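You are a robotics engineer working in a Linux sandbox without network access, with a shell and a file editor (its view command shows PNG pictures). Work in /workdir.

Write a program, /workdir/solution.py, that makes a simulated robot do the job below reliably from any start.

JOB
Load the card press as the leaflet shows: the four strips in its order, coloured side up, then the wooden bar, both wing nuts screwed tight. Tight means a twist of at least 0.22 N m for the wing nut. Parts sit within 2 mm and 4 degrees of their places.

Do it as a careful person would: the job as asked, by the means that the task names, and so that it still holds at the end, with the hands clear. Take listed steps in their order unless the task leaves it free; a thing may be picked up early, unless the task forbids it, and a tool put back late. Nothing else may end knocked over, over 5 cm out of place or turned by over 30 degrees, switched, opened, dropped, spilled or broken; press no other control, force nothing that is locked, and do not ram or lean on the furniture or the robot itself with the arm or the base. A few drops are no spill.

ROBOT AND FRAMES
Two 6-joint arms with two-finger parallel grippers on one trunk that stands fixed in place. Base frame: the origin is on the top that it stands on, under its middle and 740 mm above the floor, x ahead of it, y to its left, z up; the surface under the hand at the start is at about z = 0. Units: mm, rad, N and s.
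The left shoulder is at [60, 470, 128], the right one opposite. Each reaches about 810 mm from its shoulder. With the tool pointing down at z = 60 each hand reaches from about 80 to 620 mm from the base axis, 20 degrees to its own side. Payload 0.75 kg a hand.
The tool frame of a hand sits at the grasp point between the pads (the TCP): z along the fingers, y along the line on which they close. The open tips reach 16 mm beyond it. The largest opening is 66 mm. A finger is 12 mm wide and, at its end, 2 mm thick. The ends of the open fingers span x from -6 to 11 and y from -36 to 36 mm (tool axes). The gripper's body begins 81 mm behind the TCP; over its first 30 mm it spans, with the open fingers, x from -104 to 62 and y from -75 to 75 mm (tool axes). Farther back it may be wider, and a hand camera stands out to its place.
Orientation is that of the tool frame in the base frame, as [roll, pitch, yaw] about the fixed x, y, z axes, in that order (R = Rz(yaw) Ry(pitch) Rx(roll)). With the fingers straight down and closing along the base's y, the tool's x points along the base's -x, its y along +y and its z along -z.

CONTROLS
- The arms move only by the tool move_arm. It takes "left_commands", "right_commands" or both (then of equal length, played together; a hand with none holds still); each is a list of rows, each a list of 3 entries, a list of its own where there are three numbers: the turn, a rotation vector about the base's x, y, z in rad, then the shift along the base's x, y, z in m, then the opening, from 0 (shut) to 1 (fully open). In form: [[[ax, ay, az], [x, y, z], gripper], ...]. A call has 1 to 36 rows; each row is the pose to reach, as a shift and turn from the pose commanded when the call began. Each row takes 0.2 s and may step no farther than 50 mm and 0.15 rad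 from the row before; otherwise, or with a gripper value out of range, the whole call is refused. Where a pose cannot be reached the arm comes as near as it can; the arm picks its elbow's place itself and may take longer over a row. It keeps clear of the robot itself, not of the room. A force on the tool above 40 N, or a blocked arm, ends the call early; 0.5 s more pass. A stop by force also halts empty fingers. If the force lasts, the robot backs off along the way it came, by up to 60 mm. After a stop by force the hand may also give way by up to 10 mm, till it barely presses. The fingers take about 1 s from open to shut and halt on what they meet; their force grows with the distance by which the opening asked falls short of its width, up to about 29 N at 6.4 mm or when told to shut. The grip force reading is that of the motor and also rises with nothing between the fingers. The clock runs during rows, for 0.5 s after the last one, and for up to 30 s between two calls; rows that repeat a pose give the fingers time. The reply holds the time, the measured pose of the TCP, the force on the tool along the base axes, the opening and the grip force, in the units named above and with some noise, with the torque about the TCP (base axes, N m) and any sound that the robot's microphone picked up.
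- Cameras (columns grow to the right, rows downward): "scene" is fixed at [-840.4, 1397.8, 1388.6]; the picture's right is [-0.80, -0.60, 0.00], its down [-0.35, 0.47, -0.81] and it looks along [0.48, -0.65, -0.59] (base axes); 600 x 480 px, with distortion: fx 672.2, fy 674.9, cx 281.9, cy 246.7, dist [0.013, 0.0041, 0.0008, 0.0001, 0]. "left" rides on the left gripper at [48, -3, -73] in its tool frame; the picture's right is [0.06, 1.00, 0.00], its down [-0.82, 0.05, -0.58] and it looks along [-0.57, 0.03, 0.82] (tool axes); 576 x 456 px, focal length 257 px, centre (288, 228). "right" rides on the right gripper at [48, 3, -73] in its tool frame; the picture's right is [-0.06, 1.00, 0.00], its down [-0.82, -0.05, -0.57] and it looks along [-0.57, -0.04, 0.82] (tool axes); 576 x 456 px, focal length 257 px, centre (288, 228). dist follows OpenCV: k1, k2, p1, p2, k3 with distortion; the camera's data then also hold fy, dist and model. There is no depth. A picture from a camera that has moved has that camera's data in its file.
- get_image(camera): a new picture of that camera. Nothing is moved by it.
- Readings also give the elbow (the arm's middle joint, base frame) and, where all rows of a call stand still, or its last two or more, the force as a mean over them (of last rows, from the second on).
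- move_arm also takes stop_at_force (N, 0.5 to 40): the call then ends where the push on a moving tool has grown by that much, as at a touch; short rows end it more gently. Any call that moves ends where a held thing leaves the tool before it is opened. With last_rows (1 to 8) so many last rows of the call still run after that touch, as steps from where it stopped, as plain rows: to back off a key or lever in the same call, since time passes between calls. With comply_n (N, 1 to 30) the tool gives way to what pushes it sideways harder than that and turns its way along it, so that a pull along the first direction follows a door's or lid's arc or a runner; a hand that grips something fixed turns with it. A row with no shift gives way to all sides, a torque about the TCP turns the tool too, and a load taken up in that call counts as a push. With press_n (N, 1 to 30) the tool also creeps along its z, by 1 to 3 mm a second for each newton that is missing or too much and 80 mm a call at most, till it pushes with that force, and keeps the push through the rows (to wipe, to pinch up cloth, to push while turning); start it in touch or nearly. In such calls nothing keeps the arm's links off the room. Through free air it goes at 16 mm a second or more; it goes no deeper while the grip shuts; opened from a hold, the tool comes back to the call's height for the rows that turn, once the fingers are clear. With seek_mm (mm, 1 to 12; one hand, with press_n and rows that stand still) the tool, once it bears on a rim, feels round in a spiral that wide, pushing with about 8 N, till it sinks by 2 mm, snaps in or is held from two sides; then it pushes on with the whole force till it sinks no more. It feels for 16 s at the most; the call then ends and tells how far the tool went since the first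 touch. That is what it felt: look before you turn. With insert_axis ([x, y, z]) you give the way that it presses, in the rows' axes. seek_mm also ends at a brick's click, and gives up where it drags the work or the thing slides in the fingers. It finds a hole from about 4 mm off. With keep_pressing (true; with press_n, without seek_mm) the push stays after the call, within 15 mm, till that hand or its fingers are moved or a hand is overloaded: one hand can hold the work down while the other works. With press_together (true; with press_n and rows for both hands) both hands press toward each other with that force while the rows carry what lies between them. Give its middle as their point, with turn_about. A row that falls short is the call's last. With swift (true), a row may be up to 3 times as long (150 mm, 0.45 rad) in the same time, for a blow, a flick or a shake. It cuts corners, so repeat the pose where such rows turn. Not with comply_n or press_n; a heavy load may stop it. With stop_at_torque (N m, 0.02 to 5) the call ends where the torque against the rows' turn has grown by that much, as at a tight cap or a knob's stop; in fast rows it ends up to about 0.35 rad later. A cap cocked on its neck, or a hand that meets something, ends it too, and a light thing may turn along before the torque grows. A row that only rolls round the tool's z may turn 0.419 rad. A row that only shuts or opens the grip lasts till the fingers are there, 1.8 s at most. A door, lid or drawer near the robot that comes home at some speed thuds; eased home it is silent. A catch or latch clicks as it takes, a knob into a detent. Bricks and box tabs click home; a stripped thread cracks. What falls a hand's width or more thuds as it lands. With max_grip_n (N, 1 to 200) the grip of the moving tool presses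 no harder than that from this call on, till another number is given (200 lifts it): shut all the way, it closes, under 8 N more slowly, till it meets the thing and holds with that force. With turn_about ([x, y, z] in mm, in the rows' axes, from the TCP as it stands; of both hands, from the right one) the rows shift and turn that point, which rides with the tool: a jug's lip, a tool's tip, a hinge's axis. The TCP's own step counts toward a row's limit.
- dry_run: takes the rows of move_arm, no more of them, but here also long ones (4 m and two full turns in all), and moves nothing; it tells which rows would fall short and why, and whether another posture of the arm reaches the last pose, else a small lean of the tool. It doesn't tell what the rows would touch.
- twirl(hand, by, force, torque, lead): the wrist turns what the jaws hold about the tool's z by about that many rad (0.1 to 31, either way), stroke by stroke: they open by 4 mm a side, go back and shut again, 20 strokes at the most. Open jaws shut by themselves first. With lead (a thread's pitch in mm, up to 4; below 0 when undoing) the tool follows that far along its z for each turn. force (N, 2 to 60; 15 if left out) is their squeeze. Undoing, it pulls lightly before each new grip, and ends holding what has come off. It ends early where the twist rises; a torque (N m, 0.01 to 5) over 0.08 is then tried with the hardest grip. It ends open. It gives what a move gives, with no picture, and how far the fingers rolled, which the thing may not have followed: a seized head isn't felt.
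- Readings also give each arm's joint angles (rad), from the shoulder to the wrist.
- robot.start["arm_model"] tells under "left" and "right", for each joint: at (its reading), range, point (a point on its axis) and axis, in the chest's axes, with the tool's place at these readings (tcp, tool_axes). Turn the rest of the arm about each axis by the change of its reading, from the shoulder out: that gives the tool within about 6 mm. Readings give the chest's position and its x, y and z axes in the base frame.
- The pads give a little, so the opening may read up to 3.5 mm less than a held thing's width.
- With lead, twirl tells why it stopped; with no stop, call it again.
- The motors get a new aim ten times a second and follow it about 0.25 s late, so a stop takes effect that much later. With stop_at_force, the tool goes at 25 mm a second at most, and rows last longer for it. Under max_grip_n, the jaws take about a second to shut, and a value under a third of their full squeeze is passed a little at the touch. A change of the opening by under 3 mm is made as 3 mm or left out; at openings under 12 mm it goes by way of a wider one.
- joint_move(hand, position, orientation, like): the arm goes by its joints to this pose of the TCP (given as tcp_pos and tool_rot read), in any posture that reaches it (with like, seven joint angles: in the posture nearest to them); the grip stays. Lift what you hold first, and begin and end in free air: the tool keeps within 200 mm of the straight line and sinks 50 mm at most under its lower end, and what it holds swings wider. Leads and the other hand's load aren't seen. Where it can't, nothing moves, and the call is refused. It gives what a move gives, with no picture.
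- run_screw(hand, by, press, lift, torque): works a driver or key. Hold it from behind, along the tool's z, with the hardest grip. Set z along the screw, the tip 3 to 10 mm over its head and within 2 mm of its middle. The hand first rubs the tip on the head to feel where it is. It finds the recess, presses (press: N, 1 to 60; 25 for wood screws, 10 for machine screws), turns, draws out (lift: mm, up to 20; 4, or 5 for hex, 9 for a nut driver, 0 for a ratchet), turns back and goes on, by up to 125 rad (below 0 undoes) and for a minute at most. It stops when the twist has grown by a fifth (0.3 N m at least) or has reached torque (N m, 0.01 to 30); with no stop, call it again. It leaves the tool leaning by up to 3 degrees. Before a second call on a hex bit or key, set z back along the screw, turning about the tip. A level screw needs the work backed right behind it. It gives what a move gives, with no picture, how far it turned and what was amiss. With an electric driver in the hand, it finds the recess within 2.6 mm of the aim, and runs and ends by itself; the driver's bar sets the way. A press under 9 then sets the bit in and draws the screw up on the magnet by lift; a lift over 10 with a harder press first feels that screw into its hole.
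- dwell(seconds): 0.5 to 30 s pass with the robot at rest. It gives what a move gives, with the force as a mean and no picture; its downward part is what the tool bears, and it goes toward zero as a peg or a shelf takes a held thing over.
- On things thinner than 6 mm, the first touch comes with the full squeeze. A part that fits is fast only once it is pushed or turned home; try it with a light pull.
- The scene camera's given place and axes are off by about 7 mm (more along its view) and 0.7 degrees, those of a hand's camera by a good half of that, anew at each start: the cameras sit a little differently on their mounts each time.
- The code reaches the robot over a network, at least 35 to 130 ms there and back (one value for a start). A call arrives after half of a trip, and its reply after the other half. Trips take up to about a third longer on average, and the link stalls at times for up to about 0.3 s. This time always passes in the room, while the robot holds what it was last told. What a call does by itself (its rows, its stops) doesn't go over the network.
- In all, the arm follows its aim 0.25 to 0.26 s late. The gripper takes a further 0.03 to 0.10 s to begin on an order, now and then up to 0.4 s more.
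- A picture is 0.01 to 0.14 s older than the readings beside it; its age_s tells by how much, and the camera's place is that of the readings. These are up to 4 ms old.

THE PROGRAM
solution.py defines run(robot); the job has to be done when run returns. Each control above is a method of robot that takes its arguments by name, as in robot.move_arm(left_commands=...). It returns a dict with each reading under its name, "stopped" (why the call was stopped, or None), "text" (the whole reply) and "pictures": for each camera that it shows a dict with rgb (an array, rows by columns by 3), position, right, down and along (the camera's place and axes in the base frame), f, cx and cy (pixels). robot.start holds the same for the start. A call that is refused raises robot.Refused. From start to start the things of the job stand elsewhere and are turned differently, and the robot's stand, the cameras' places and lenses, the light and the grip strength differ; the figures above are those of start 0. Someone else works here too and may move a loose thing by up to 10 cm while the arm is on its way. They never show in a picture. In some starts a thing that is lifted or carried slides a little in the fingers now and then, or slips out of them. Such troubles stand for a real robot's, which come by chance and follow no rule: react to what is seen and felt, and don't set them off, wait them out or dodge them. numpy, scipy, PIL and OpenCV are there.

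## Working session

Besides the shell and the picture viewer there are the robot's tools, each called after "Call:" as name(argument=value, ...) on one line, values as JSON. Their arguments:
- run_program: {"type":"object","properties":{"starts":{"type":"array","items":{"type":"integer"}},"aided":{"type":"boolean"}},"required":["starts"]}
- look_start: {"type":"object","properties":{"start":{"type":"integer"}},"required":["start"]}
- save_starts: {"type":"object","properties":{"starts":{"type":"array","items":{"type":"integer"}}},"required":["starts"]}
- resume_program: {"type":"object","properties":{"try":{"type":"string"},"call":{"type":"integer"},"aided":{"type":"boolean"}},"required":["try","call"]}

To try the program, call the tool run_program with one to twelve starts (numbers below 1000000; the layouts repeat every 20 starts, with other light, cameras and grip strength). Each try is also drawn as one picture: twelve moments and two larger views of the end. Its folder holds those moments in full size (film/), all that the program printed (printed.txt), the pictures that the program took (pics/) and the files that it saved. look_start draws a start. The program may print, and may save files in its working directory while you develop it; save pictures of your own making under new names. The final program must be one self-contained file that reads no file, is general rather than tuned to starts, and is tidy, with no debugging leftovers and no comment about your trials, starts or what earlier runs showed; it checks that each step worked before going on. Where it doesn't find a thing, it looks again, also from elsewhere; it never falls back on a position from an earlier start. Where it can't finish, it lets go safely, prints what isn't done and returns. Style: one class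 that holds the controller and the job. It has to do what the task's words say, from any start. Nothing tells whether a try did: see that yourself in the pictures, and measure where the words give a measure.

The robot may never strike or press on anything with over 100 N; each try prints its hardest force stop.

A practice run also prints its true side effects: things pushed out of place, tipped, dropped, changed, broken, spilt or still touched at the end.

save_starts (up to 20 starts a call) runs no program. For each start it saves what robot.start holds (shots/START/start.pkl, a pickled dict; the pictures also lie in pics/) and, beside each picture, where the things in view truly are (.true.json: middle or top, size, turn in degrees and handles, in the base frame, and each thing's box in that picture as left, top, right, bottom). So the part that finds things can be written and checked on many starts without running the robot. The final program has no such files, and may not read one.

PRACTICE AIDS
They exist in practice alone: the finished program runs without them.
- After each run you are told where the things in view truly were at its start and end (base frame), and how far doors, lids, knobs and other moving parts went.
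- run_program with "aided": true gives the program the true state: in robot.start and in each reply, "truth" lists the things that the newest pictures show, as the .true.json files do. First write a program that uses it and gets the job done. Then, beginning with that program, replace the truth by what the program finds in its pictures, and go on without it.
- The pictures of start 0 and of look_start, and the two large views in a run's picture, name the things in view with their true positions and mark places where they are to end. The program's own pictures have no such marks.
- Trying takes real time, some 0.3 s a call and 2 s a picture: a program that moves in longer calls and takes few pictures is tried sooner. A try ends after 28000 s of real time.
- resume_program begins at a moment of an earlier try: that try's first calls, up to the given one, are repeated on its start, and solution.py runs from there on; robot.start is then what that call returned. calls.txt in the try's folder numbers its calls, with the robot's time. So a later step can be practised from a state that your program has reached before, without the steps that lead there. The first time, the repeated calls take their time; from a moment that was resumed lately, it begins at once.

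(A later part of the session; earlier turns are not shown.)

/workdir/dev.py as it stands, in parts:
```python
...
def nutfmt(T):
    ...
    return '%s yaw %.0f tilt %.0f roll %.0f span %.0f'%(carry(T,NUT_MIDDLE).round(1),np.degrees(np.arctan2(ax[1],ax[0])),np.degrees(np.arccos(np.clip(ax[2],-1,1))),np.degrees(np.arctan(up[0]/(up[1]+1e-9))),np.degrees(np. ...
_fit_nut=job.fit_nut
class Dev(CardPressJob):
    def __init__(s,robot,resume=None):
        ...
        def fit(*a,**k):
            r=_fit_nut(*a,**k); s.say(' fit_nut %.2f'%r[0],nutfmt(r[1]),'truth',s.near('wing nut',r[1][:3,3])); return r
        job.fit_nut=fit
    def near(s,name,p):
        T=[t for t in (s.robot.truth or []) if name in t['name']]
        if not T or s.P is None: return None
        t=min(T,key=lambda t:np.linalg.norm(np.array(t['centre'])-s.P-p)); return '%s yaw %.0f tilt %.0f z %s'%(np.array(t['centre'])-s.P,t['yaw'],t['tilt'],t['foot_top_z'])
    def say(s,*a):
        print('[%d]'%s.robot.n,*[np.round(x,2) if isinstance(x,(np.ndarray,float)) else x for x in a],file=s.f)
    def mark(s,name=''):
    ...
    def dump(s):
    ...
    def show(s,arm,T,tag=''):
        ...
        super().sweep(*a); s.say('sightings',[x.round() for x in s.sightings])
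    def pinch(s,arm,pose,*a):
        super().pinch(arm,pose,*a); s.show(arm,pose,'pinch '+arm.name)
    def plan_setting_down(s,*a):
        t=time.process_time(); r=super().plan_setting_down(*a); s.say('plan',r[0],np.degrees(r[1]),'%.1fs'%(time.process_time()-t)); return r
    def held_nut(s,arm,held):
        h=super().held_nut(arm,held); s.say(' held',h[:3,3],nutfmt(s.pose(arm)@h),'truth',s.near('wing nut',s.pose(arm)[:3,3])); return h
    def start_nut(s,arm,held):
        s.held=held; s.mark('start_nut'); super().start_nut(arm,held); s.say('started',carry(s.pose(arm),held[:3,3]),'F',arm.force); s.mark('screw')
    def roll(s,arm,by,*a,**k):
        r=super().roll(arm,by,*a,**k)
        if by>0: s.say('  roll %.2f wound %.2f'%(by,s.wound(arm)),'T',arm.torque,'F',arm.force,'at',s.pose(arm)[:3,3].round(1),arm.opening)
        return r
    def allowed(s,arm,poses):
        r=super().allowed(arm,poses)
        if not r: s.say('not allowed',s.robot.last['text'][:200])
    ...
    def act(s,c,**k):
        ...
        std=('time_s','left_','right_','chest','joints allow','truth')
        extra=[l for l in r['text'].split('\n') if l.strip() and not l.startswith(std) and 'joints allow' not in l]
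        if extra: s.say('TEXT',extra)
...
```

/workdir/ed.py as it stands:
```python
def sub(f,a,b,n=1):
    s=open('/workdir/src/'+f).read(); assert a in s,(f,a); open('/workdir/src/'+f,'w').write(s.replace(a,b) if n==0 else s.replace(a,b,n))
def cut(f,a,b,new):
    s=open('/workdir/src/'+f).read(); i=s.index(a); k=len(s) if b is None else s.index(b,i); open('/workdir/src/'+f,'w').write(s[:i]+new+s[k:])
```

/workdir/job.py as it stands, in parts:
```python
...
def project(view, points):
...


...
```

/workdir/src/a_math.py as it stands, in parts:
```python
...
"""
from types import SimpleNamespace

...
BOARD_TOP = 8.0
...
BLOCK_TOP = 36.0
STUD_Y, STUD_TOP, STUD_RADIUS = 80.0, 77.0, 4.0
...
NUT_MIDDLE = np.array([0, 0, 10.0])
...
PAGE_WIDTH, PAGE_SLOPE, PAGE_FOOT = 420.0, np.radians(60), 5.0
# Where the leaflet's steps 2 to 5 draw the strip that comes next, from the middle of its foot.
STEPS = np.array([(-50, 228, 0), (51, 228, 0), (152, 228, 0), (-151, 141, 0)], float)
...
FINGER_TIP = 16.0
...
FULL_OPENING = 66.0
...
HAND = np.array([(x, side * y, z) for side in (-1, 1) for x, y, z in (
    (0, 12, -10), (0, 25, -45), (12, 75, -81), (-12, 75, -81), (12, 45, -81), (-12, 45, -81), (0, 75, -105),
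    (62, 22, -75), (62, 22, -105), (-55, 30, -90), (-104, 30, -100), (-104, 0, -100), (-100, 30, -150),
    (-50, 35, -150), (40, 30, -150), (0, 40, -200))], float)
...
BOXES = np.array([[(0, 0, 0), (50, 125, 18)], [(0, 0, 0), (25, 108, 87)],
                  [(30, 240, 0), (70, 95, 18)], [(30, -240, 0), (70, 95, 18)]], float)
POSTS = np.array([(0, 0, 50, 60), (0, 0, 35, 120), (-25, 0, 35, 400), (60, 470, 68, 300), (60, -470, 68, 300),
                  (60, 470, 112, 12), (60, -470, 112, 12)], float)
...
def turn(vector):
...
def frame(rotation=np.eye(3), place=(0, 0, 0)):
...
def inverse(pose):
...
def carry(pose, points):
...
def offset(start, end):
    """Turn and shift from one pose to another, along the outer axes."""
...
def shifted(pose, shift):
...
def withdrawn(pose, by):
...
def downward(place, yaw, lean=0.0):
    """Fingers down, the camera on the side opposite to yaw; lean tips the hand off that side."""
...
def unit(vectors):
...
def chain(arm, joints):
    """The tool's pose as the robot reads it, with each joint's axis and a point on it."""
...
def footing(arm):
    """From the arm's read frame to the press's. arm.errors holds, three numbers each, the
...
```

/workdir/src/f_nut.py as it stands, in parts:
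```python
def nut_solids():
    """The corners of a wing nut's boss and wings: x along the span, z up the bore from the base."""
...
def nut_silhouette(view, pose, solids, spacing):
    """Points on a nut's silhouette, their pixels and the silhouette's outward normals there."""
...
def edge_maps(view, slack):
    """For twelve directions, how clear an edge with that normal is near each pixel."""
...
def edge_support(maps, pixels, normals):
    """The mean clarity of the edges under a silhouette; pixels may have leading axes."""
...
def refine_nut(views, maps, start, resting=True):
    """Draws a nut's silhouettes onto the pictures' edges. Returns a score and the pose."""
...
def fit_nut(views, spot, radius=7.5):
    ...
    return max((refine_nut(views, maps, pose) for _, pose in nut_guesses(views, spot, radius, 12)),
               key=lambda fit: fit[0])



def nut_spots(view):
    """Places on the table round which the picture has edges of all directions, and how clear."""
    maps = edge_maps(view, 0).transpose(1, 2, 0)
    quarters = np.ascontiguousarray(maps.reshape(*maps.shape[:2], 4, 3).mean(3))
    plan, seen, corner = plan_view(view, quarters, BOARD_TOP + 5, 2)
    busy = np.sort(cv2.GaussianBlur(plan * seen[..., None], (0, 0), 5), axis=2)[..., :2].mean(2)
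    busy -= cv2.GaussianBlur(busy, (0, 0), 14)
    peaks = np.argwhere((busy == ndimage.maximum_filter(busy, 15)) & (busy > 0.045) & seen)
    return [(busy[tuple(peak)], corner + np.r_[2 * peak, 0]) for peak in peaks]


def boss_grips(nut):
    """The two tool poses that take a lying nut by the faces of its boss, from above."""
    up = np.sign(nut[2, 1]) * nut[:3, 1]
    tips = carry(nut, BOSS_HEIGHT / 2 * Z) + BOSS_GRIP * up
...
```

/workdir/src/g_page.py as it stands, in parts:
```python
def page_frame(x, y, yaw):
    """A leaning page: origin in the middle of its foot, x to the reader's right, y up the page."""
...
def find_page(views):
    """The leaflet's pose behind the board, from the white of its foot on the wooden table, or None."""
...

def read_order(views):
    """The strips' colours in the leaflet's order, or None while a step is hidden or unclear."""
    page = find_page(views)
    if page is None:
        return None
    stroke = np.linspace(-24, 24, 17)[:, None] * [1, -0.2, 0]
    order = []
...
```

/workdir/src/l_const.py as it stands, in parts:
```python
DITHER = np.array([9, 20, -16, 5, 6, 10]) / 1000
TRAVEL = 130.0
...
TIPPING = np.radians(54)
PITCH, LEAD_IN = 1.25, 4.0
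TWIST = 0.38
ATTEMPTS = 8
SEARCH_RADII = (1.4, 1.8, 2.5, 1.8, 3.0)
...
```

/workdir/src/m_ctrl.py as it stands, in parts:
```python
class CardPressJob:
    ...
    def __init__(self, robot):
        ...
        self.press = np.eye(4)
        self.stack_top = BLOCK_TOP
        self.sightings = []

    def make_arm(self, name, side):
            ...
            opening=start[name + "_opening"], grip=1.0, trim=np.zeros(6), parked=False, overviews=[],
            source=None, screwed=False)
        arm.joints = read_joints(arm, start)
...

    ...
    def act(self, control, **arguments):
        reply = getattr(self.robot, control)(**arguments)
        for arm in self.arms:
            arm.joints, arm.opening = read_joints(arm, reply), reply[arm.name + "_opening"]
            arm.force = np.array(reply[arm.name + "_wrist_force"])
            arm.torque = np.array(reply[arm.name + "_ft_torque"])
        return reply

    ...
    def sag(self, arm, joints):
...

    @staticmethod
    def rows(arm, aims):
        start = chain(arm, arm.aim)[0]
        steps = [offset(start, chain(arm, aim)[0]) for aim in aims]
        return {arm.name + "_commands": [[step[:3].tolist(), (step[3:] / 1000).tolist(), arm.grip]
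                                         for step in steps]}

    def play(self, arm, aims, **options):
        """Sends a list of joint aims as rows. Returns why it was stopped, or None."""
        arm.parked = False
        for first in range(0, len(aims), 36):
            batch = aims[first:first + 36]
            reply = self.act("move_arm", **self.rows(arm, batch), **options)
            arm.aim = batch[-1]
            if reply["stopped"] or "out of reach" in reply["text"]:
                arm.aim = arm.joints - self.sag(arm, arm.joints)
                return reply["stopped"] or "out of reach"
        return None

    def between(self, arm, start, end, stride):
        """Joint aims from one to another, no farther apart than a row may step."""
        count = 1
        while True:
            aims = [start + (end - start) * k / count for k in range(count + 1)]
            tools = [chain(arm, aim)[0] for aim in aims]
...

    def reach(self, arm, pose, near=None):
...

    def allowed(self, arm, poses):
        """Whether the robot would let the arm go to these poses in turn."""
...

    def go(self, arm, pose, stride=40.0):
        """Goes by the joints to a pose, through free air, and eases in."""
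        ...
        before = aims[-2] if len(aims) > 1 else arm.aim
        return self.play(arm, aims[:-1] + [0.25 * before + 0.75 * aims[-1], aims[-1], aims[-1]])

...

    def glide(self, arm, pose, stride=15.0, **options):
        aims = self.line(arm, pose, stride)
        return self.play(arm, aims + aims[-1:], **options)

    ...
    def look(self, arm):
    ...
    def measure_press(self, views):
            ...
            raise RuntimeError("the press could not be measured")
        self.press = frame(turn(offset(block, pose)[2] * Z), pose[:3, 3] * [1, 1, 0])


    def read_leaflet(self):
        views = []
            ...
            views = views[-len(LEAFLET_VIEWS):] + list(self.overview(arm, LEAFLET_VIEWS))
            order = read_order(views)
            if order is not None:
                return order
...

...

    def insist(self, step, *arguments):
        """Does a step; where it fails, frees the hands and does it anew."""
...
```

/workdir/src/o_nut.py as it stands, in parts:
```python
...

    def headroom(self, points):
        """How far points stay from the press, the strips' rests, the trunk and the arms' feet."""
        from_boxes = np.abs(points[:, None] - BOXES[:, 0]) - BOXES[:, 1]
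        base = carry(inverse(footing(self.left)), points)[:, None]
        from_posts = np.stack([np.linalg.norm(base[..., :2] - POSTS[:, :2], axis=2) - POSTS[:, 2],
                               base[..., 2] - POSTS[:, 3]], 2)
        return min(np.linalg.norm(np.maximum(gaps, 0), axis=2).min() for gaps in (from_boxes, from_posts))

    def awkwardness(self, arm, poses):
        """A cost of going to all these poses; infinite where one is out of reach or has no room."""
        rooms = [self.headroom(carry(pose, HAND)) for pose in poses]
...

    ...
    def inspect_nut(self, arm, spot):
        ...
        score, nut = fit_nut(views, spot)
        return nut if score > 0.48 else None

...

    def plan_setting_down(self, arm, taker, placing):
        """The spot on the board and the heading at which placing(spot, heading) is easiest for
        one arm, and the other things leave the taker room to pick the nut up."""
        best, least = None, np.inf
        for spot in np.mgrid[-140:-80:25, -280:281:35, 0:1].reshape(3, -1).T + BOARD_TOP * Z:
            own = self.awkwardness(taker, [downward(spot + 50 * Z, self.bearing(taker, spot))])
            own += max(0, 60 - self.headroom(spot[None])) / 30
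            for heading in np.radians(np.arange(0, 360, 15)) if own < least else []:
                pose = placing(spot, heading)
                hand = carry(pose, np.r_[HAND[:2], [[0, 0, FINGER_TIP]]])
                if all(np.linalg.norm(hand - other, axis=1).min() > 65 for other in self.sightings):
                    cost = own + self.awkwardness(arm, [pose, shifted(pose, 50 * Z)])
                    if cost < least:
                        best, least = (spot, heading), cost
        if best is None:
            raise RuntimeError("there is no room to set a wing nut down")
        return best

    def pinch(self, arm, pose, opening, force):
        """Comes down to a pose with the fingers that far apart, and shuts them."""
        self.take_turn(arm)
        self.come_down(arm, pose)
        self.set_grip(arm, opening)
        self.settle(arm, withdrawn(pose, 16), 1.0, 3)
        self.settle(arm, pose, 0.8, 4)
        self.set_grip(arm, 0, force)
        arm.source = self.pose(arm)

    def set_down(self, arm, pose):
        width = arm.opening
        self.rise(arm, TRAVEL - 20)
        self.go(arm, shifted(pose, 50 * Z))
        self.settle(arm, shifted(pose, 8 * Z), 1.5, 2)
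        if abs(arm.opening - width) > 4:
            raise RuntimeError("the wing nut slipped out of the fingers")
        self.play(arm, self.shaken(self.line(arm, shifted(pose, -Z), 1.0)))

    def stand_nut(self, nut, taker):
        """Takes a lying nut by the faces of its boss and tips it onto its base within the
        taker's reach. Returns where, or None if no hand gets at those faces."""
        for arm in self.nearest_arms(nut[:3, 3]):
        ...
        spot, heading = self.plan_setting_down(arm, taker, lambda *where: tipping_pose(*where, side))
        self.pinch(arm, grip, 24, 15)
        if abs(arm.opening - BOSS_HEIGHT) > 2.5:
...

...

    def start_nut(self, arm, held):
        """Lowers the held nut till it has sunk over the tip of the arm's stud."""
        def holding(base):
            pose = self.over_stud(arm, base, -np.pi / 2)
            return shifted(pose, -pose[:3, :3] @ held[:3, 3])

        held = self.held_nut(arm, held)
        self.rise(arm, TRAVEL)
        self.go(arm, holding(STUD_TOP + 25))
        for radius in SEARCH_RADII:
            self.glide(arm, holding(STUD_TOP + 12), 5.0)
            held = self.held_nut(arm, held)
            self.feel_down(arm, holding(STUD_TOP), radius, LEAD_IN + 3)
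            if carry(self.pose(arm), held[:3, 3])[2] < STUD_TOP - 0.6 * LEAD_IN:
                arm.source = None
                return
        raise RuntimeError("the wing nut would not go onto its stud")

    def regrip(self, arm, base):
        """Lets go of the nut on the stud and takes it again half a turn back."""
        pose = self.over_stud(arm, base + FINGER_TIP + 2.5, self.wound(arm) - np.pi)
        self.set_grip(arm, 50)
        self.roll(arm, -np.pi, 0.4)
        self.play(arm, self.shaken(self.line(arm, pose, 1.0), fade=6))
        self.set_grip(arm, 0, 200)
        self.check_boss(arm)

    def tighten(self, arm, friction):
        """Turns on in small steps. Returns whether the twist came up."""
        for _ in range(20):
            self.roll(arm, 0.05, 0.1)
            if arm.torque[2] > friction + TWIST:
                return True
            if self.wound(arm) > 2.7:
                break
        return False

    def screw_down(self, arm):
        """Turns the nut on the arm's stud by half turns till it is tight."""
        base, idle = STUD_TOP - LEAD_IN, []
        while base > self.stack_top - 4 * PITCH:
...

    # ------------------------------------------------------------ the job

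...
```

View /workdir/v/a.png

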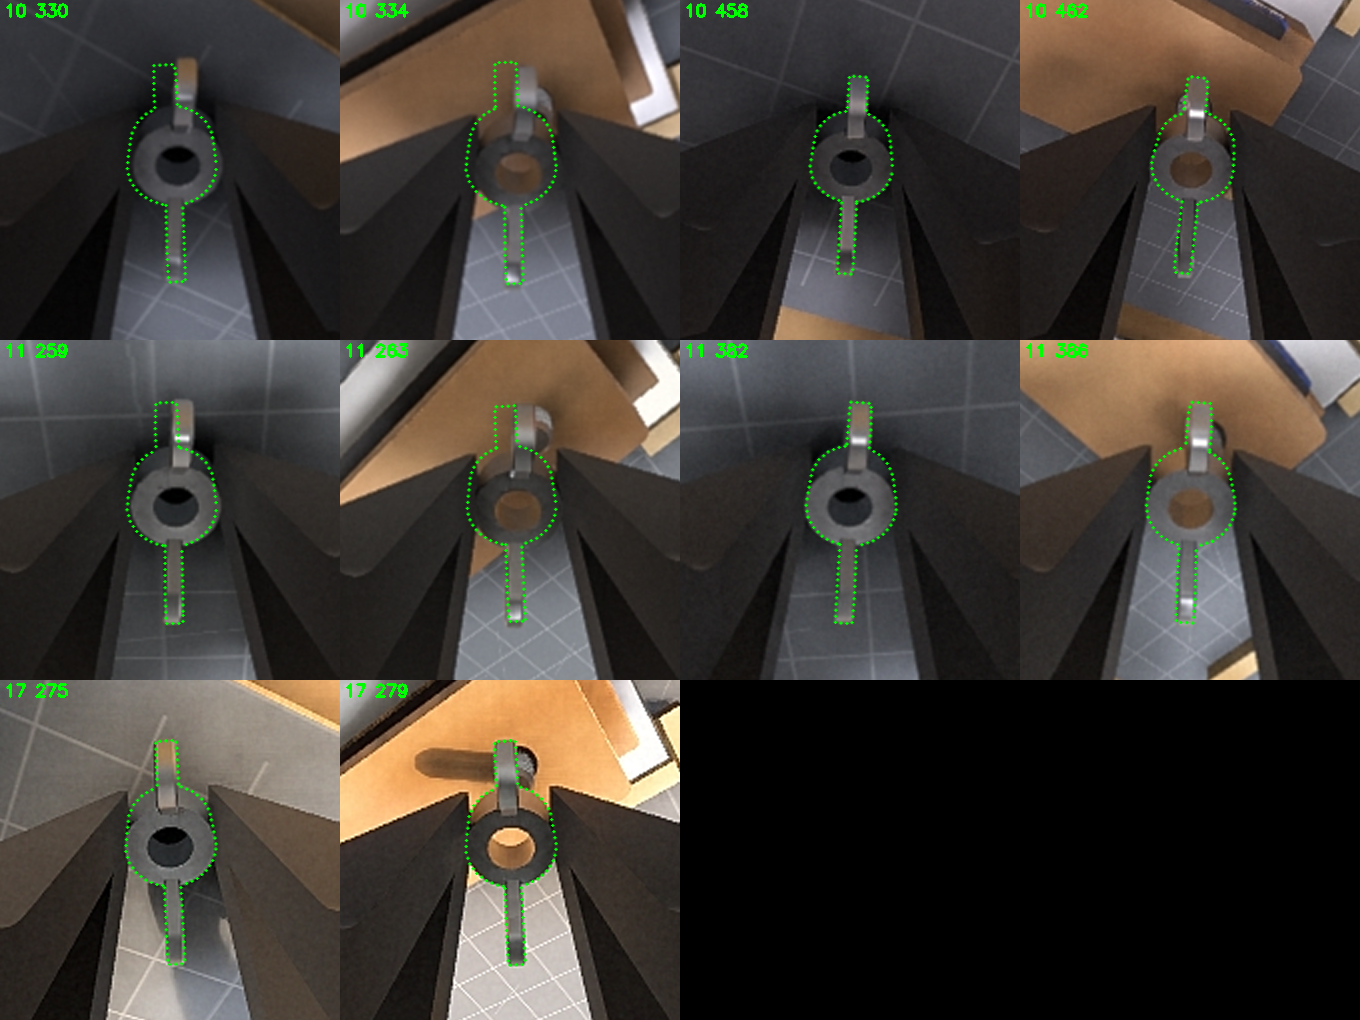

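```bash
cd /workdir; cat > p1.py <<'E'
from ed import *
# rows: keep the rotation vectors continuous
cut('m_ctrl.py','    @staticmethod\n    def rows','    def between','''    @staticmethod
    def rows(arm, aims):
        start, spin, rows = chain(arm, arm.aim)[0], np.zeros(3), []
        for aim in aims:
            step = offset(start, chain(arm, aim)[0])
            spin = min(step[:3], step[:3] - 2 * np.pi * unit(step[:3]), key=lambda way: np.linalg.norm(way - spin))
            rows.append([spin.tolist(), (step[3:] / 1000).tolist(), arm.grip])
        return {arm.name + "_commands": rows}

    def play(self, arm, aims, **options):
        """Sends a list of joint aims as rows. Returns whether all of them were played."""
        arm.parked = False
        for first in range(0, len(aims), 36):
            batch = aims[first:first + 36]
            reply = self.act("move_arm", **self.rows(arm, batch), **options)
            arm.aim = batch[-1]
            if reply["stopped"] or "out of reach" in reply["text"]:
                arm.aim = arm.joints - self.sag(arm, arm.joints)
                if reply["stopped"] and not options:
                    raise RuntimeError(f"the {arm.name} hand met something")
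                return False
        return True

''')
cut('m_ctrl.py','    def allowed','    def go(','''    def allowed(self, arm, poses, dither=0.0):
        """Whether the robot would let the arm go to these poses in turn, and shake at the last."""
        aims = [arm.aim] + [self.reach(arm, pose) for pose in poses]
        way = [aim for start, end in zip(aims, aims[1:]) for aim in np.linspace(start, end, 7)[1:]]
        way += [way[-1] + side * dither * DITHER for side in (-1, 1)]
        return "every row is in reach" in self.robot.dry_run(**self.rows(arm, way))["text"]

''')
sub('m_ctrl.py','        return self.play(arm, aims[:-1] +','        self.play(arm, aims[:-1] +')
sub('m_ctrl.py','''    def glide(self, arm, pose, stride=15.0, **options):
        aims = self.line(arm, pose, stride)
        return self.play(arm, aims + aims[-1:], **options)''','''    def glide(self, arm, pose, stride=15.0):
        aims = self.line(arm, pose, stride)
        self.play(arm, aims + aims[-1:])''')
sub('m_ctrl.py','source=None, screwed=False)','source=None, threaded=False)')
sub('m_ctrl.py','        self.stack_top = BLOCK_TOP\n','        self.page = None\n        self.stack_top = BLOCK_TOP\n')
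sub('m_ctrl.py','''            order = read_order(views)
''','''            self.page = find_page(views)
            order = None if self.page is None else read_order(views, self.page)
''')
sub('m_ctrl.py','''[1, 1, 0])


    def read_leaflet''','''[1, 1, 0])

    def read_leaflet''')
sub('g_page.py','def read_order(views):','def read_order(views, page):')
sub('g_page.py','''    page = find_page(views)
    if page is None:
        return None
''','')
cut('m_ctrl.py','    def insist',None,'''    def free_hands(self):
        for arm in self.arms:
            if not arm.parked:
                self.let_go(arm)

    def insist(self, step, *arguments):
        """Does a step; where it fails, frees the hands and does it anew."""
        for attempt in range(1, ATTEMPTS + 1):
            try:
                if attempt > 1:
                    self.free_hands()
                return step(*arguments)
            except RuntimeError as trouble:
                if attempt == ATTEMPTS:
                    raise
                print(f"Trying again: {trouble}")
''')
# leaflet as an obstacle
cut('o_nut.py','    def headroom','    def awkwardness','''    def headroom(self, points):
        """How far points stay from the press, the strips' rests, the leaflet and the robot's feet."""
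        from_boxes = np.abs(points[:, None] - BOXES[:, 0]) - BOXES[:, 1]
        from_page = np.abs(carry(inverse(self.page), points)[:, None] - PAGE_BOX[0]) - PAGE_BOX[1]
        base = carry(inverse(footing(self.left)), points)[:, None]
        from_posts = np.stack([np.linalg.norm(base[..., :2] - POSTS[:, :2], axis=2) - POSTS[:, 2],
                               base[..., 2] - POSTS[:, 3]], 2)
        return min(np.linalg.norm(np.maximum(gaps, 0), axis=2).min() for gaps in (from_boxes, from_page, from_posts))

''')
sub('a_math.py','''# Where the leaflet's steps''','''# The leaflet and the room behind it, as middle and half size in the page's frame.
PAGE_BOX = np.array([(0, 0, -300), (PAGE_WIDTH / 2 + 5, 400, 305)])
# Where the leaflet's steps''')
sub('o_nut.py','score > 0.48','score > 0.33')
cut('o_nut.py','    def plan_setting_down','    def stand_nut','''    def plan_setting_down(self, arm, taker, placing):
        """The spot on the board and the heading at which placing(spot, heading) is easiest for
        one arm, and the other things leave the taker room to pick the nut up."""
        plans, least = [], np.inf
        for spot in np.mgrid[-140:-80:25, -280:281:35, 0:1].reshape(3, -1).T + BOARD_TOP * Z:
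            own = self.awkwardness(taker, [downward(spot + 50 * Z, self.bearing(taker, spot))])
            own += max(0, 60 - self.headroom(spot[None])) / 30
            for heading in np.radians(np.arange(0, 360, 15)) if own < least + 2 else []:
                pose = placing(spot, heading)
                hand = carry(pose, np.r_[HAND[:2], [[0, 0, FINGER_TIP]]])
                if all(np.linalg.norm(hand - other, axis=1).min() > 65 for other in self.sightings):
                    cost = own + self.awkwardness(arm, [pose, shifted(pose, 50 * Z)])
                    if cost < least + 2:
                        plans.append((cost, spot, heading))
                        least = min(least, cost)
        for _, spot, heading in sorted(plans, key=lambda plan: plan[0]):
            pose = placing(spot, heading)
            if self.allowed(arm, [shifted(pose, 50 * Z), withdrawn(pose, 25), pose], 2.0):
                return spot, heading
        raise RuntimeError("there is no room to set a wing nut down")

    def pinch(self, arm, nut, pose, opening, force):
        """Comes down to a pose on a nut with the fingers that far apart, and shuts them."""
        self.take_turn(arm)
        self.come_down(arm, pose)
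        view = self.look(arm)
        if refine_nut([view], [edge_maps(view, 0)], nut)[0] < 0.0:
            self.sightings = []
            raise RuntimeError("the wing nut is not where it was seen")
        self.set_grip(arm, opening)
        self.settle(arm, withdrawn(pose, 16), 1.0, 3)
        self.settle(arm, pose, 0.8, 4)
        self.set_grip(arm, 0, force)
        arm.source = self.pose(arm)

    def set_down(self, arm, pose):
        width = arm.opening
        self.rise(arm, TRAVEL - 20)
        self.go(arm, shifted(pose, 50 * Z))
        miss = self.settle(arm, shifted(pose, 8 * Z), 1.5, 3)
        if abs(arm.opening - width) > 4:
            raise RuntimeError("the wing nut slipped out of the fingers")
        if np.linalg.norm(miss[3:]) > 8:
            raise RuntimeError("the wing nut could not be set down")
        self.play(arm, self.shaken(self.line(arm, shifted(pose, -Z), 1.0)))

''')
sub('o_nut.py','self.pinch(arm, grip,','self.pinch(arm, nut, grip,',0)
cut('o_nut.py','    def held_nut','    # ------------------------------------------------------------ the job','''    def start_nut(self, arm, held):
        """Feels the held nut onto the arm's stud and turns it till a light pull shows it fast."""
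        def holding(base):
            pose = self.over_stud(arm, base, -FIRST_TURN / 2)
            return shifted(pose, -pose[:3, :3] @ held[:3, 3])

        for radius in SEARCH_RADII:
            self.rise(arm, TRAVEL)
            self.check_boss(arm)
            self.go(arm, holding(STUD_TOP + 25))
            self.glide(arm, holding(STUD_TOP + 12), 5.0)
            self.check_boss(arm)
            self.feel_down(arm, holding(STUD_TOP), radius, LEAD_IN + 3)
            self.roll(arm, FIRST_TURN, 0.2, stop_at_torque=0.2)
            turned = self.pose(arm)
            self.play(arm, self.shaken(self.line(arm, shifted(turned, 8 * Z), 2.0), fade=6))
            self.check_boss(arm)
            if self.pose(arm)[2, 3] < turned[2, 3] + 4:
                arm.threaded = True
                self.glide(arm, turned)
                self.release(arm, FULL_OPENING)
                return
        raise RuntimeError("the wing nut would not go onto its stud")

    def nut_on_stud(self, arm):
        """Looks at the arm's stud from two sides. Returns the pose of the nut on it, or None."""
        self.take_turn(arm)
        views = []
        for wound in (0.8, -0.8):
            self.go(arm, self.over_stud(arm, TRAVEL - 10, wound))
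            views.append(self.look(arm))
        score, nut = fit_threaded_nut(views, self.stud(arm, self.stack_top))
        return nut if arm.threaded or score > 0.45 else None

    def tighten(self, arm, friction):
        """Turns on in small steps. Returns whether the twist came up and stayed."""
        twists = [0.0]
        while min(twists[-2:]) < TWIST and len(twists) < 20 and self.wound(arm) < 2.85:
            self.roll(arm, 0.04, 0.1)
            twists.append(arm.torque[2] - friction)
        return min(twists[-2:]) >= TWIST

    def screw_down(self, arm, nut):
        """Pushes the wings round with the fingers' edges, by half turns, till the nut is tight."""
        height = self.stack_top + 9 + FINGER_TIP
        across = np.arctan2(*self.over_stud(arm, height, 0)[1::-1, 0]) - np.arctan2(*nut[1::-1, 0])
        idle = [0.1]
        for _ in range(18):
            across = (across + 2.6) % np.pi - 2.6
            pose = self.over_stud(arm, height, across)
            self.roll(arm, across - self.wound(arm), 0.4)
            if np.linalg.norm(offset(self.pose(arm), pose)[3:]) > 3:
                self.settle(arm, pose, 1.5, 3)
            self.set_grip(arm, FORK)
            if self.roll(arm, STROKE_END - across, 0.13, stop_at_torque=0.18):
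                idle.append(arm.torque[2])
                tight = False
            else:
                tight = self.tighten(arm, np.clip(np.median(idle), 0.05, 0.25))
            across = self.wound(arm) - FORK_PLAY
            self.set_grip(arm, FULL_OPENING)
            if tight:
                return
        raise RuntimeError("the wing nut does not come tight")

    def fasten(self, arm):
        """Puts a nut on the arm's stud, unless one is there, and screws it tight."""
        nut = self.nut_on_stud(arm)
        if nut is None:
            self.start_nut(arm, self.fetch_nut(arm))
            nut = self.nut_on_stud(arm)
        self.screw_down(arm, nut)
        nut = self.nut_on_stud(arm)
        if nut is None or nut[2, 3] > self.stack_top + 3:
            raise RuntimeError("the wing nut does not sit on the bar")

''')
sub('o_nut.py','''        for arm in self.arms:
            self.park(arm)


def run''','''        for step in (self.let_go, self.park):
            for arm in self.arms:
                with suppress(RuntimeError, self.robot.Refused):
                    if not arm.parked:
                        step(arm)


def run''')
sub('a_math.py','from types import','from contextlib import suppress\nfrom types import')
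sub('l_const.py','''PITCH, LEAD_IN = 1.25, 4.0
TWIST = 0.38
''','''LEAD_IN = 4.0
FIRST_TURN = 4.8
# The opening at which the fingers straddle a nut's boss, how far they roll from there till
# they meet its wings, and the wrist's roll at the end of a stroke.
FORK, FORK_PLAY, STROKE_END = 24.0, 0.95, 2.05
TWIST = 0.42
''')
sub('f_nut.py','''key=lambda fit: fit[0])


''','''key=lambda fit: fit[0])


def fit_threaded_nut(views, foot):
    """The score and pose of a nut on a stud that leaves the stack at foot."""
    solids, maps = nut_solids(), [edge_maps(view, 1) for view in views]
    shifts = np.mgrid[-1:2, -1:2, -1:10].reshape(3, -1).T
    moves = [(project(view, foot + NUT_MIDDLE + shifts) - project(view, foot + NUT_MIDDLE))[:, None] for view in views]
    guesses = []
    for span in np.radians(np.arange(0, 180, 4)):
        pose, scores = frame(turn(span * Z), foot), 0
        for view, layers, move in zip(views, maps, moves):
            _, pixels, normals = nut_silhouette(view, pose, solids, 3.0)
            scores = scores + edge_support(layers, pixels + move, normals)
        guesses.append((scores.max(), shifted(pose, shifts[scores.argmax()])))
    return refine_nut(views, [edge_maps(view, 0) for view in views], max(guesses, key=lambda guess: guess[0])[1], False)

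''')
E
python3 p1.py; ./build.sh
python3 - <<'E'
s=open('/workdir/dev.py').read()
a=s.index('    def pinch('); b=s.index('    def plan_setting_down')
s=s[:a]+'''    def pinch(s,arm,nut,pose,*a):
        def rf(*a,**k):
            r=_refine(*a,**k); s.say(' recheck %.2f'%r[0],offset(a[2],r[1])[3:].round(1)); return r
        job.refine_nut=rf
        try: super().pinch(arm,nut,pose,*a)
        finally: job.refine_nut=_refine
        s.show(arm,pose,'pinch '+arm.name)
    def set_down(s,arm,pose):
        super().set_down(arm,pose); s.show(arm,pose,'set_down'); s.look(arm); s.say('  truth',s.near('wing nut',pose[:3,3]))
'''+s[b:]
a=s.index('    def held_nut'); b=s.index('    def roll')
s=s[:a]+'''    def start_nut(s,arm,held):
        s.held=held; s.mark('start_nut'); super().start_nut(arm,held); s.say('started',carry(s.pose(arm),held[:3,3]),'F',arm.force); s.mark('screw')
    def check_boss(s,arm):
        s.say('  boss',arm.opening,'at',s.pose(arm)[:3,3].round(1),'F',arm.force); super().check_boss(arm)
'''+s[b:]
s=s.replace("_fit_nut=job.fit_nut\n","_fit_nut=job.fit_nut; _refine=job.refine_nut; _thr=job.fit_threaded_nut\n")
s=s.replace("        job.fit_nut=fit\n","""        job.fit_nut=fit
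        def thr(*a,**k):
            r=_thr(*a,**k); s.say(' on_stud %.2f'%r[0],r[1][:3,3].round(1),nutfmt(r[1]),'truth',s.near('wing nut',r[1][:3,3])); return r
        job.fit_threaded_nut=thr
        if not hasattr(s,'page'): s.page=page_frame(157,0,0)
        for a in s.arms: a.__dict__.setdefault('threaded',False)
""")
s=s.replace("def allowed(s,arm,poses):\n        r=super().allowed(arm,poses)","def allowed(s,arm,poses,*a):\n        r=super().allowed(arm,poses,*a)")
s=s.replace("and 'joints allow' not in l]","and 'joints allow' not in l and 'stops so far' not in l]")
open('/workdir/dev.py','w').write(s)
E
cat > k13.py <<'E'
import sys; sys.path.insert(0,'/workdir')
from dev import *
def run(robot):
    j=Dev(robot,'/workdir/runs/025_start17/state_203.pkl')
    try:
        for arm in (j.right,j.left): j.insist(j.fasten,arm)
        j.screw_down(j.right,j.nut_on_stud(j.right)); j.rise(j.right,TRAVEL)
    finally: j.dump()
E
cp k13.py solution.py; python3 -c "import job"
```

```text
(no output)
```

Call:
resume_program(try="025_start17", call=203, aided=true)

```text
start 17: the program ran to its end; ended at 1633 s after 492 calls; force stops 0; side effects: none; picture: runs/027_start17/film.png
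truly, at the start (base frame, mm): card strip middle [324.0, -145.0, 20.0], turned -90.0 degrees; card strip middle [414.0, 335.0, 20.0], turned -90.0 degrees; card strip middle [324.0, 335.0, 20.0], turned -90.0 degrees; card strip middle [414.0, -145.0, 20.0], turned -90.0 degrees; press bar middle [140.0, 250.0, 15.0], turned 180.0 degrees; wing nut middle [199.0, -163.0, 16.0], turned -84.0 degrees; wing nut middle [249.0, -250.0, 16.0], turned 45.0 degrees; card press middle [339.0, 95.0, 43.0], turned -90.0 degrees; press board middle [319.0, 95.0, 9.0], turned -90.0 degrees; leaflet middle [595.0, 96.0, 133.0], turned -91.0 degrees
truly, at the end (base frame, mm): card strip middle [338.0, 95.0, 37.0], turned -90.0 degrees; card strip middle [338.0, 96.0, 40.0], turned -90.0 degrees; card strip middle [338.0, 95.0, 43.0], turned -90.0 degrees; card strip middle [338.0, 96.0, 46.0], turned -90.0 degrees; press bar middle [339.0, 94.0, 57.0], turned 90.0 degrees; wing nut middle [339.0, 15.0, 76.0], turned -44.0 degrees; wing nut middle [339.0, 175.0, 76.0], turned 50.0 degrees; card press middle [339.0, 95.0, 43.0], turned -90.0 degrees; press board middle [319.0, 95.0, 9.0], turned -90.0 degrees; leaflet middle [595.0, 96.0, 133.0], turned -91.0 degrees
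Trying again: the wing nut is not where it was set down
Trying again: the left hand met something
```

```bash
cd /workdir; grep -v "  settle" runs/027_start17/dev.txt | cut -c1-200
```

```text
[203] mark fasten right t= 464.9
[210]  on_stud 0.13 [ -2.3 -80.3  70.5] [ -1.5 -80.8  80.4] yaw -31 tilt 6 roll -29 span 30 truth [-140. -255.   16.] yaw -84 tilt 90 z [2.0, 29.0]
[229] sightings [array([-141., -254.,   16.]), array([ -88., -342.,   16.])]
[238]  fit_nut 0.81 [-139.7 -254.9   16. ] yaw -174 tilt 90 roll 18 span -84 truth [-140. -255.   16.] yaw -84 tilt 90 z [2.0, 29.0]
[240] plan [-140. -140.    8.] 120.0 1.1s
[244]  recheck 0.81 [-0.3 -0.5  0.1]
[251] pinch right miss [-0.3  0.6  0.2] [ 0.2  0.2 -0. ] F [1.  1.8 1.7] open 8.5 22.5 
[256] set_down miss [0.4 1.5 1. ] [ 0.  -0.  -0.2] F [ 0.  -0.5 -0.1] open 8.5 22.2 
[257] no fix
[257]   truth [-146. -133.   21.] yaw -155 tilt 35 z [7.0, 35.0]
[269]  fit_nut 0.55 [-142.4 -139.6   18.1] yaw -160 tilt 1 roll -86 span -156 truth [-142. -140.   18.] yaw -156 tilt 0 z [8.0, 28.0]
[274]  recheck 0.47 [0.7 0.3 0.6]
[282] pinch right miss [-0.1 -0.1 -0.3] [-0.1 -0.  -0.1] F [ 0.1  0.2 -0.1] open 14.8 33.2 
[282]   boss 14.8 at [-142.4 -139.7   25.3] F [ 0.1  0.2 -0.1]
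[282] mark start_nut t= 628.7
[283]   boss 14.8 at [-143.2 -142.   120.3] F [-0.7 -0.7 -1.1]
[285]   boss 14.8 at [ -0.3 -79.1 107.1] F [1.5 3.2 1.6]
[289]  feel 1.4 miss [ 1.3  0.1 -1.5] [ 0.2 -0.3 -0.1] F [-3.2 -5.9 -0.9] open 14.8 33.1 
[290]   roll 4.80 wound 2.39 T [-0.14  0.02  0.1 ] F [0.4 0.1 2.2] at [  0.6 -79.8  89.5] 13.8
[291]   boss 13.8 at [  0.3 -80.1  89.7] F [-1.  -1.2 -8.4]
[293] started [  1.67 -79.2   72.43] F [ 1.3  2.  -0.8]
[293] mark screw t= 666.1
[298]  on_stud 0.58 [ -0.1 -80.2  72.8] [ -0.2 -80.3  82.8] yaw -111 tilt 1 roll -34 span 125 truth [  0. -80.  83.] yaw 124 tilt 0 z [73.0, 93.0]
[303]   roll 3.17 wound 2.03 T [0.03 0.03 0.06] F [1.4 1.6 0.3] at [  3.7 -81.3  91.8] 24.0
[310]   roll 4.11 wound 2.04 T [-0.02  0.03  0.08] F [-1.1 -2.5 -0.7] at [  2.1 -82.5  94.8] 24.0
[315]   roll 4.10 wound 2.03 T [-0.09 -0.01  0.09] F [0.4 0.5 1. ] at [  1.7 -82.1  94.5] 24.5
[320]   roll 4.11 wound 2.04 T [0.04 0.05 0.08] F [-2.9 -1.3  1.3] at [  1.2 -81.1  95.3] 23.2
[324]   roll 4.11 wound 2.04 T [ 0.   -0.07  0.04] F [ 1.4 -0.8 -0.9] at [  1.4 -81.7  93.1] 23.8
[330]   roll 4.10 wound 2.04 T [ 0.01 -0.03  0.06] F [-1.2 -5.2  0.9] at [  2.4 -82.   95.9] 24.0
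[336]   roll 4.11 wound 2.04 T [-0.02 -0.05  0.1 ] F [-1.  -4.   1.4] at [  1.6 -82.2  95.4] 24.5
[340]   roll 4.11 wound 2.05 T [-0.06 -0.04  0.1 ] F [-1.2 -2.9  0.3] at [ -0.2 -81.7  94.4] 24.5
[347]   roll 4.09 wound 2.04 T [-0.07  0.05  0.09] F [2.5 1.6 3.2] at [  3.3 -81.4  95.2] 24.5
[354]   roll 4.10 wound 2.04 T [-0.06  0.04  0.05] F [1.9 2.4 4.2] at [  3.  -82.5  93.4] 24.8
[361]   roll 4.10 wound 2.04 T [-0.05  0.07  0.16] F [-0.1 -1.7  2.8] at [  2.9 -82.7  95. ] 24.5
[368] TEXT ['stopped in row 11 (right hand): the torque grew by the amount asked; the commanded pose is now the measured one']
[368]   roll 4.10 wound -0.81 T [-0.04  0.05 -0.03] F [1.2 2.2 1.2] at [  2.2 -78.3  94.1] 24.2
[369]   roll 0.04 wound -0.79 T [0.   0.01 0.07] F [-1.5 -0.6 -0.7] at [  2.  -78.4  95.3] 24.2
[370]   roll 0.04 wound -0.75 T [ 0.06 -0.04  0.3 ] F [-1.  -2.8 -1.4] at [  2.2 -78.4  95.2] 24.5
[371]   roll 0.04 wound -0.72 T [-0.1  -0.04  0.32] F [ 0.8 -0.4  1. ] at [  2.3 -78.4  95.1] 24.8
[372]   roll 0.04 wound -0.68 T [0.07 0.04 0.32] F [-0.6 -0.8 -2.3] at [  2.3 -78.5  95.1] 24.8
[373]   roll 0.04 wound -0.64 T [0.12 0.09 0.4 ] F [ 0.7 -1.8 -1.3] at [  2.5 -78.6  95.2] 25.0
[374]   roll 0.04 wound -0.60 T [-0.09  0.    0.4 ] F [ 0.6 -0.1  1. ] at [  2.5 -78.9  95.4] 25.0
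[375]   roll 0.04 wound -0.56 T [-0.09 -0.04  0.46] F [2.9 2.6 3.6] at [  2.6 -79.   95.2] 25.0
[376]   roll 0.04 wound -0.52 T [-0.13  0.01  0.52] F [3.1 2.4 4. ] at [  2.6 -79.   95.3] 25.0
[377]   roll 0.04 wound -0.48 T [-0.09  0.06  0.51] F [2.8 2.3 3.2] at [  2.8 -79.1  95.2] 25.0
[383]  on_stud 0.62 [ -0.5 -80.3  66.7] [ -0.6 -80.3  76.7] yaw 135 tilt 0 roll -78 span 147 truth [  0. -80.  76.] yaw -33 tilt 0 z [66.0, 86.0]
[383] mark fasten left t= None
[389]  on_stud 0.17 [ 1.4 81.3 71.3] [ 1.9 82.2 81.3] yaw 61 tilt 6 roll -84 span 67 truth [  0. -80.  76.] yaw -33 tilt 0 z [66.0, 86.0]
[399]  fit_nut 0.76 [ -88.5 -342.6   16.3] yaw -44 tilt 88 roll -19 span 45 truth [ -89. -343.   16.] yaw 45 tilt 90 z [2.0, 29.0]
[401] plan [-140.   70.    8.] 30.0 3.5s
[405]  recheck 0.79 [-0.2 -0.   0. ]
[414] pinch right miss [-0.5 -0.3  0.8] [-0.2  0.1 -0. ] F [0.5 0.1 0.5] open 8.5 21.7 
[420] set_down miss [-0.8  1.1  4.1] [0.5 0.  0.1] F [ 0.1 -0.1 -0.2] open 8.5 22.5 
[421]   truth [-134.   75.   24.] yaw 131 tilt 36 z [9.0, 40.0]
[423] TEXT ["right hand out of reach, approached as far as the arm can: row 12 (row 12: the arm would meet the robot's body; short by 4.0 mm and 0.0 rad)"]
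[433]  fit_nut 0.12 [-139.7   63.2   16. ] yaw -4 tilt 92 roll 16 span 85 truth [-124.   83.   14.] yaw 120 tilt 120 z [2.0, 26.0]
[433] TROUBLE the wing nut is not where it was set down
[435] mark fasten left t= 1031.5
[439]  on_stud 0.13 [ 0.7 78.5 75.9] [ 0.1 79.4 85.9] yaw 124 tilt 7 roll 53 span 87 truth [-124.   83.   14.] yaw 120 tilt 120 z [2.0, 26.0]
[458] sightings [array([-126.,   84.,   14.]), array([-420., -120.,   10.])]
[467]  fit_nut 0.43 [-123.4   83.5   14.5] yaw 30 tilt 119 roll 1 span 120 truth [-124.   83.   14.] yaw 120 tilt 120 z [2.0, 26.0]
[469] plan [-115.  105.    8.] 255.0 1.8s
[473]  recheck 0.46 [ 0.1 -0.1  0.3]
[481] pinch left miss [-1.  -0.5 -0. ] [-0.   0.2 -0.2] F [ 1.6 -0.1  1.7] open 8.8 16.0 
[487] set_down miss [-0.5 -0.1  0.1] [-0.1  0.   0. ] F [-3.6  1.4  4.3] open 8.8 16.7 
[488]   truth [-121.   98.   21.] yaw -15 tilt 36 z [8.0, 34.0]
[500]  fit_nut 0.47 [-119.9  105.6   18.2] yaw 125 tilt 1 roll -46 span 169 truth [-120.  106.   18.] yaw -11 tilt 0 z [8.0, 28.0]
[505]  recheck 0.48 [ 0.3 -0.1  0. ]
[514] pinch left miss [ 0.2 -1.2  0.6] [-0.1 -0.1 -0.2] F [ 0.4 -1.1  0.5] open 14.8 33.2 
[514]   boss 14.8 at [-119.6  104.3   26.3] F [ 0.4 -1.1  0.5]
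[514] mark start_nut t= 1207.1
[515] TEXT ['stopped in row 6 (left hand): the held thing left the tool; the commanded pose is now the measured one']
[515] TROUBLE the left hand met something
[517] mark fasten left t= 1211.2
[522]  on_stud 0.18 [ 0.8 78.8 64.2] [ 1.5 79.7 74.1] yaw 51 tilt 7 roll -75 span 66 truth [-121.  107.   18.] yaw -21 tilt 0 z [8.0, 28.0]
[525] not allowed right hand would fall short: row 5, 6, 7, 8, 9, 10, 11, 12, 13, 14 (row 5: the arm would meet the robot's body; short by 22.0 mm and 0.07 rad; another posture of the arm reaches the 
[526] not allowed right hand would fall short: row 6, 7, 8, 9, 10, 11, 12, 13, 14 (row 6: the arm would meet the robot's body; short by 133.0 mm and 0.663 rad; another posture of the arm reaches the l
[543] sightings [array([-420., -120.,   10.])]
[544] not allowed right hand would fall short: row 4, 5, 6, 7, 8, 9, 10, 11, 12, 13, 14 (row 4: the arm would meet the robot's body; short by 46.0 mm and 0.524 rad; another posture of the arm reaches 
[545] not allowed right hand would fall short: row 4, 5, 6, 7, 8, 9, 10, 11, 12, 13, 14 (row 4: the arm would meet the robot's body; short by 26.0 mm and 0.401 rad; another posture of the arm reaches 
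[578] sightings [array([-121.,  107.,   16.])]
[586]  fit_nut 0.47 [-121.4  107.2   18.2] yaw 83 tilt 1 roll -14 span 159 truth [-121.  107.   18.] yaw -21 tilt 0 z [8.0, 28.0]
[591]  recheck 0.43 [0.4 0.  0.1]
[597] pinch left miss [0.1 0.3 0.4] [-0.1 -0.1  0.4] F [ 0.  -0.1  0.3] open 14.8 33.0 
[597]   boss 14.8 at [-121.3  107.3   26. ] F [ 0.  -0.1  0.3]
[597] mark start_nut t= 1368.3
[598]   boss 14.8 at [-121.1  106.4  123.4] F [ 0.  -0.2 -2.4]
[600]   boss 14.8 at [ -0.2  76.6 108.3] F [ 0.4 -0.3  0.7]
[604]  feel 1.4 miss [ 0.7  0.4 -3.6] [-0.3 -0.3  0.3] F [-0.4  0.4  5.3] open 14.8 32.8 
[605]   roll 4.80 wound 2.40 T [0.07 0.02 0.07] F [-0.2  0.9 -1.1] at [ 0.5 80.6 90.4] 14.8
[606]   boss 14.8 at [ 0.1 80.7 90.8] F [ 2.6 -2.7 -9.5]
[608] started [ 0.84 80.25 72.57] F [ 0.3 -0.2  1.1]
[608] mark screw t= 1404.1
[613]  on_stud 0.54 [-0.3 80.4 73.2] [-0.4 80.3 83.2] yaw -142 tilt 0 roll 47 span 175 truth [ 0. 80. 83.] yaw 175 tilt 0 z [72.0, 93.0]
[614]   roll 0.04 wound -0.77 T [0.02 0.05 0.02] F [ 0.8  0.  -0.8] at [  2.1  81.  120.5] 65.5
[617]   roll 2.80 wound 2.04 T [-0.04  0.03  0.09] F [-2.3  0.4 -0.2] at [-1.5 80.  91.8] 24.2
[621]   roll 4.10 wound 2.05 T [-0.02 -0.08  0.08] F [-2.   1.2  0.4] at [-1.8 79.7 92.1] 24.2
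[625]   roll 4.09 wound 2.04 T [ 0.03 -0.03  0.07] F [-2.   1.5  0.2] at [-2.  79.9 92. ] 24.2
[629]   roll 4.10 wound 2.04 T [-0.07 -0.01  0.06] F [-1.8  0.3 -0.2] at [-1.8 80.1 91.5] 24.2
[633]   roll 4.11 wound 2.04 T [0.05 0.04 0.07] F [-1.8  1.6 -0.3] at [-1.6 80.3 91.9] 24.2
[637]   roll 4.10 wound 2.04 T [ 0.   -0.02  0.06] F [-1.6  0.8 -0.4] at [-1.3 79.6 92. ] 24.0
[641]   roll 4.10 wound 2.05 T [ 0.02 -0.05  0.06] F [-1.9  1.3 -0.2] at [-1.7 80.4 91.4] 24.2
[645]   roll 4.09 wound 2.05 T [ 0.   -0.06  0.09] F [-2.   2.2  0.2] at [-1.9 79.6 92.1] 24.2
[649]   roll 4.09 wound 2.04 T [0.05 0.07 0.13] F [-0.4  0.1  1. ] at [-1.7 79.4 92.2] 24.0
[653]   roll 4.10 wound 2.05 T [-0.01 -0.03  0.07] F [-1.3  0.5 -0.7] at [-1.5 80.6 91.5] 23.8
[657]   roll 4.09 wound 2.04 T [ 0.07 -0.08  0.2 ] F [-1.5  1.1 -0.6] at [-1.7 80.2 91.6] 24.5
[661] TEXT ['stopped in row 10 (left hand): the torque grew by the amount asked; the commanded pose is now the measured one']
[661]   roll 4.10 wound -1.02 T [0.03 0.01 0.03] F [ 0.9 -1.4  0. ] at [ 2.6 80.7 91.8] 21.8
[662]   roll 0.04 wound -0.99 T [-0.03  0.01  0.05] F [-1.2 -0.2 -0.2] at [ 2.5 80.6 91.9] 24.5
[663]   roll 0.04 wound -0.95 T [-0.03  0.01  0.06] F [-0.1 -0.3  1.3] at [ 2.6 80.2 92.3] 23.0
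[664]   roll 0.04 wound -0.92 T [ 0.19 -0.06  0.4 ] F [ 1.3 -1.7  2. ] at [ 2.7 80.2 92.3] 23.5
[665]   roll 0.04 wound -0.88 T [ 0.2  -0.06  0.43] F [ 1.1 -2.4  2. ] at [ 2.7 80.2 92.4] 23.5
[666]   roll 0.04 wound -0.84 T [ 0.2  -0.04  0.45] F [ 0.5 -0.9  1.9] at [ 2.7 80.1 92.4] 23.8
[667]   roll 0.04 wound -0.80 T [ 0.23 -0.09  0.51] F [ 0.9 -1.7  2.1] at [ 2.7 80.  92.4] 23.8
[668]   roll 0.04 wound -0.77 T [ 0.18 -0.08  0.53] F [-0.2 -1.7  1.2] at [ 2.7 80.  92.4] 23.8
[674]  on_stud 0.62 [-0.1 80.2 65.9] [-0.1 80.3 75.9] yaw 30 tilt 0 roll -69 span 50 truth [ 0. 80. 76.] yaw 50 tilt 0 z [66.0, 86.0]
[680]  on_stud 0.60 [ -0.5 -79.9  66.4] [ -0.5 -79.9  76.4] yaw -24 tilt 0 roll 81 span 147 truth [  0. -80.  76.] yaw -33 tilt 0 z [66.0, 86.0]
[686] TEXT ['stopped in row 10 (right hand): the torque grew by the amount asked; the commanded pose is now the measured one']
[686]   roll 3.56 wound -0.58 T [ 0.01  0.05 -0.01] F [2.8 2.5 0.8] at [ -0.7 -77.2  90.4] 22.8
[687]   roll 0.04 wound -0.55 T [ 0.09 -0.03  0.12] F [-1.5 -3.9 -2.8] at [ -0.6 -77.2  91.9] 23.0
[688]   roll 0.04 wound -0.52 T [-0.04  0.    0.28] F [ 1.2  1.1 -1.7] at [ -0.7 -77.1  91.9] 23.5
[689]   roll 0.04 wound -0.49 T [-0.02  0.04  0.54] F [ 0.1 -1.1  0.3] at [ -1.  -77.   91.8] 24.5
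[690]   roll 0.04 wound -0.44 T [ 0.05 -0.02  0.44] F [-0.3  0.  -1.8] at [ -1.  -76.9  91.8] 25.0
[691]   roll 0.04 wound -0.40 T [0.03 0.1  0.4 ] F [1.3 0.1 1.4] at [ -0.8 -76.2  92.2] 25.8
[692]   roll 0.04 wound -0.37 T [0.04 0.12 0.67] F [3.8 4.3 6. ] at [ -0.8 -76.1  92.2] 26.0
[693]   roll 0.04 wound -0.33 T [0.11 0.15 0.69] F [2.5 2.9 2.1] at [ -0.6 -76.1  92.3] 26.0
```

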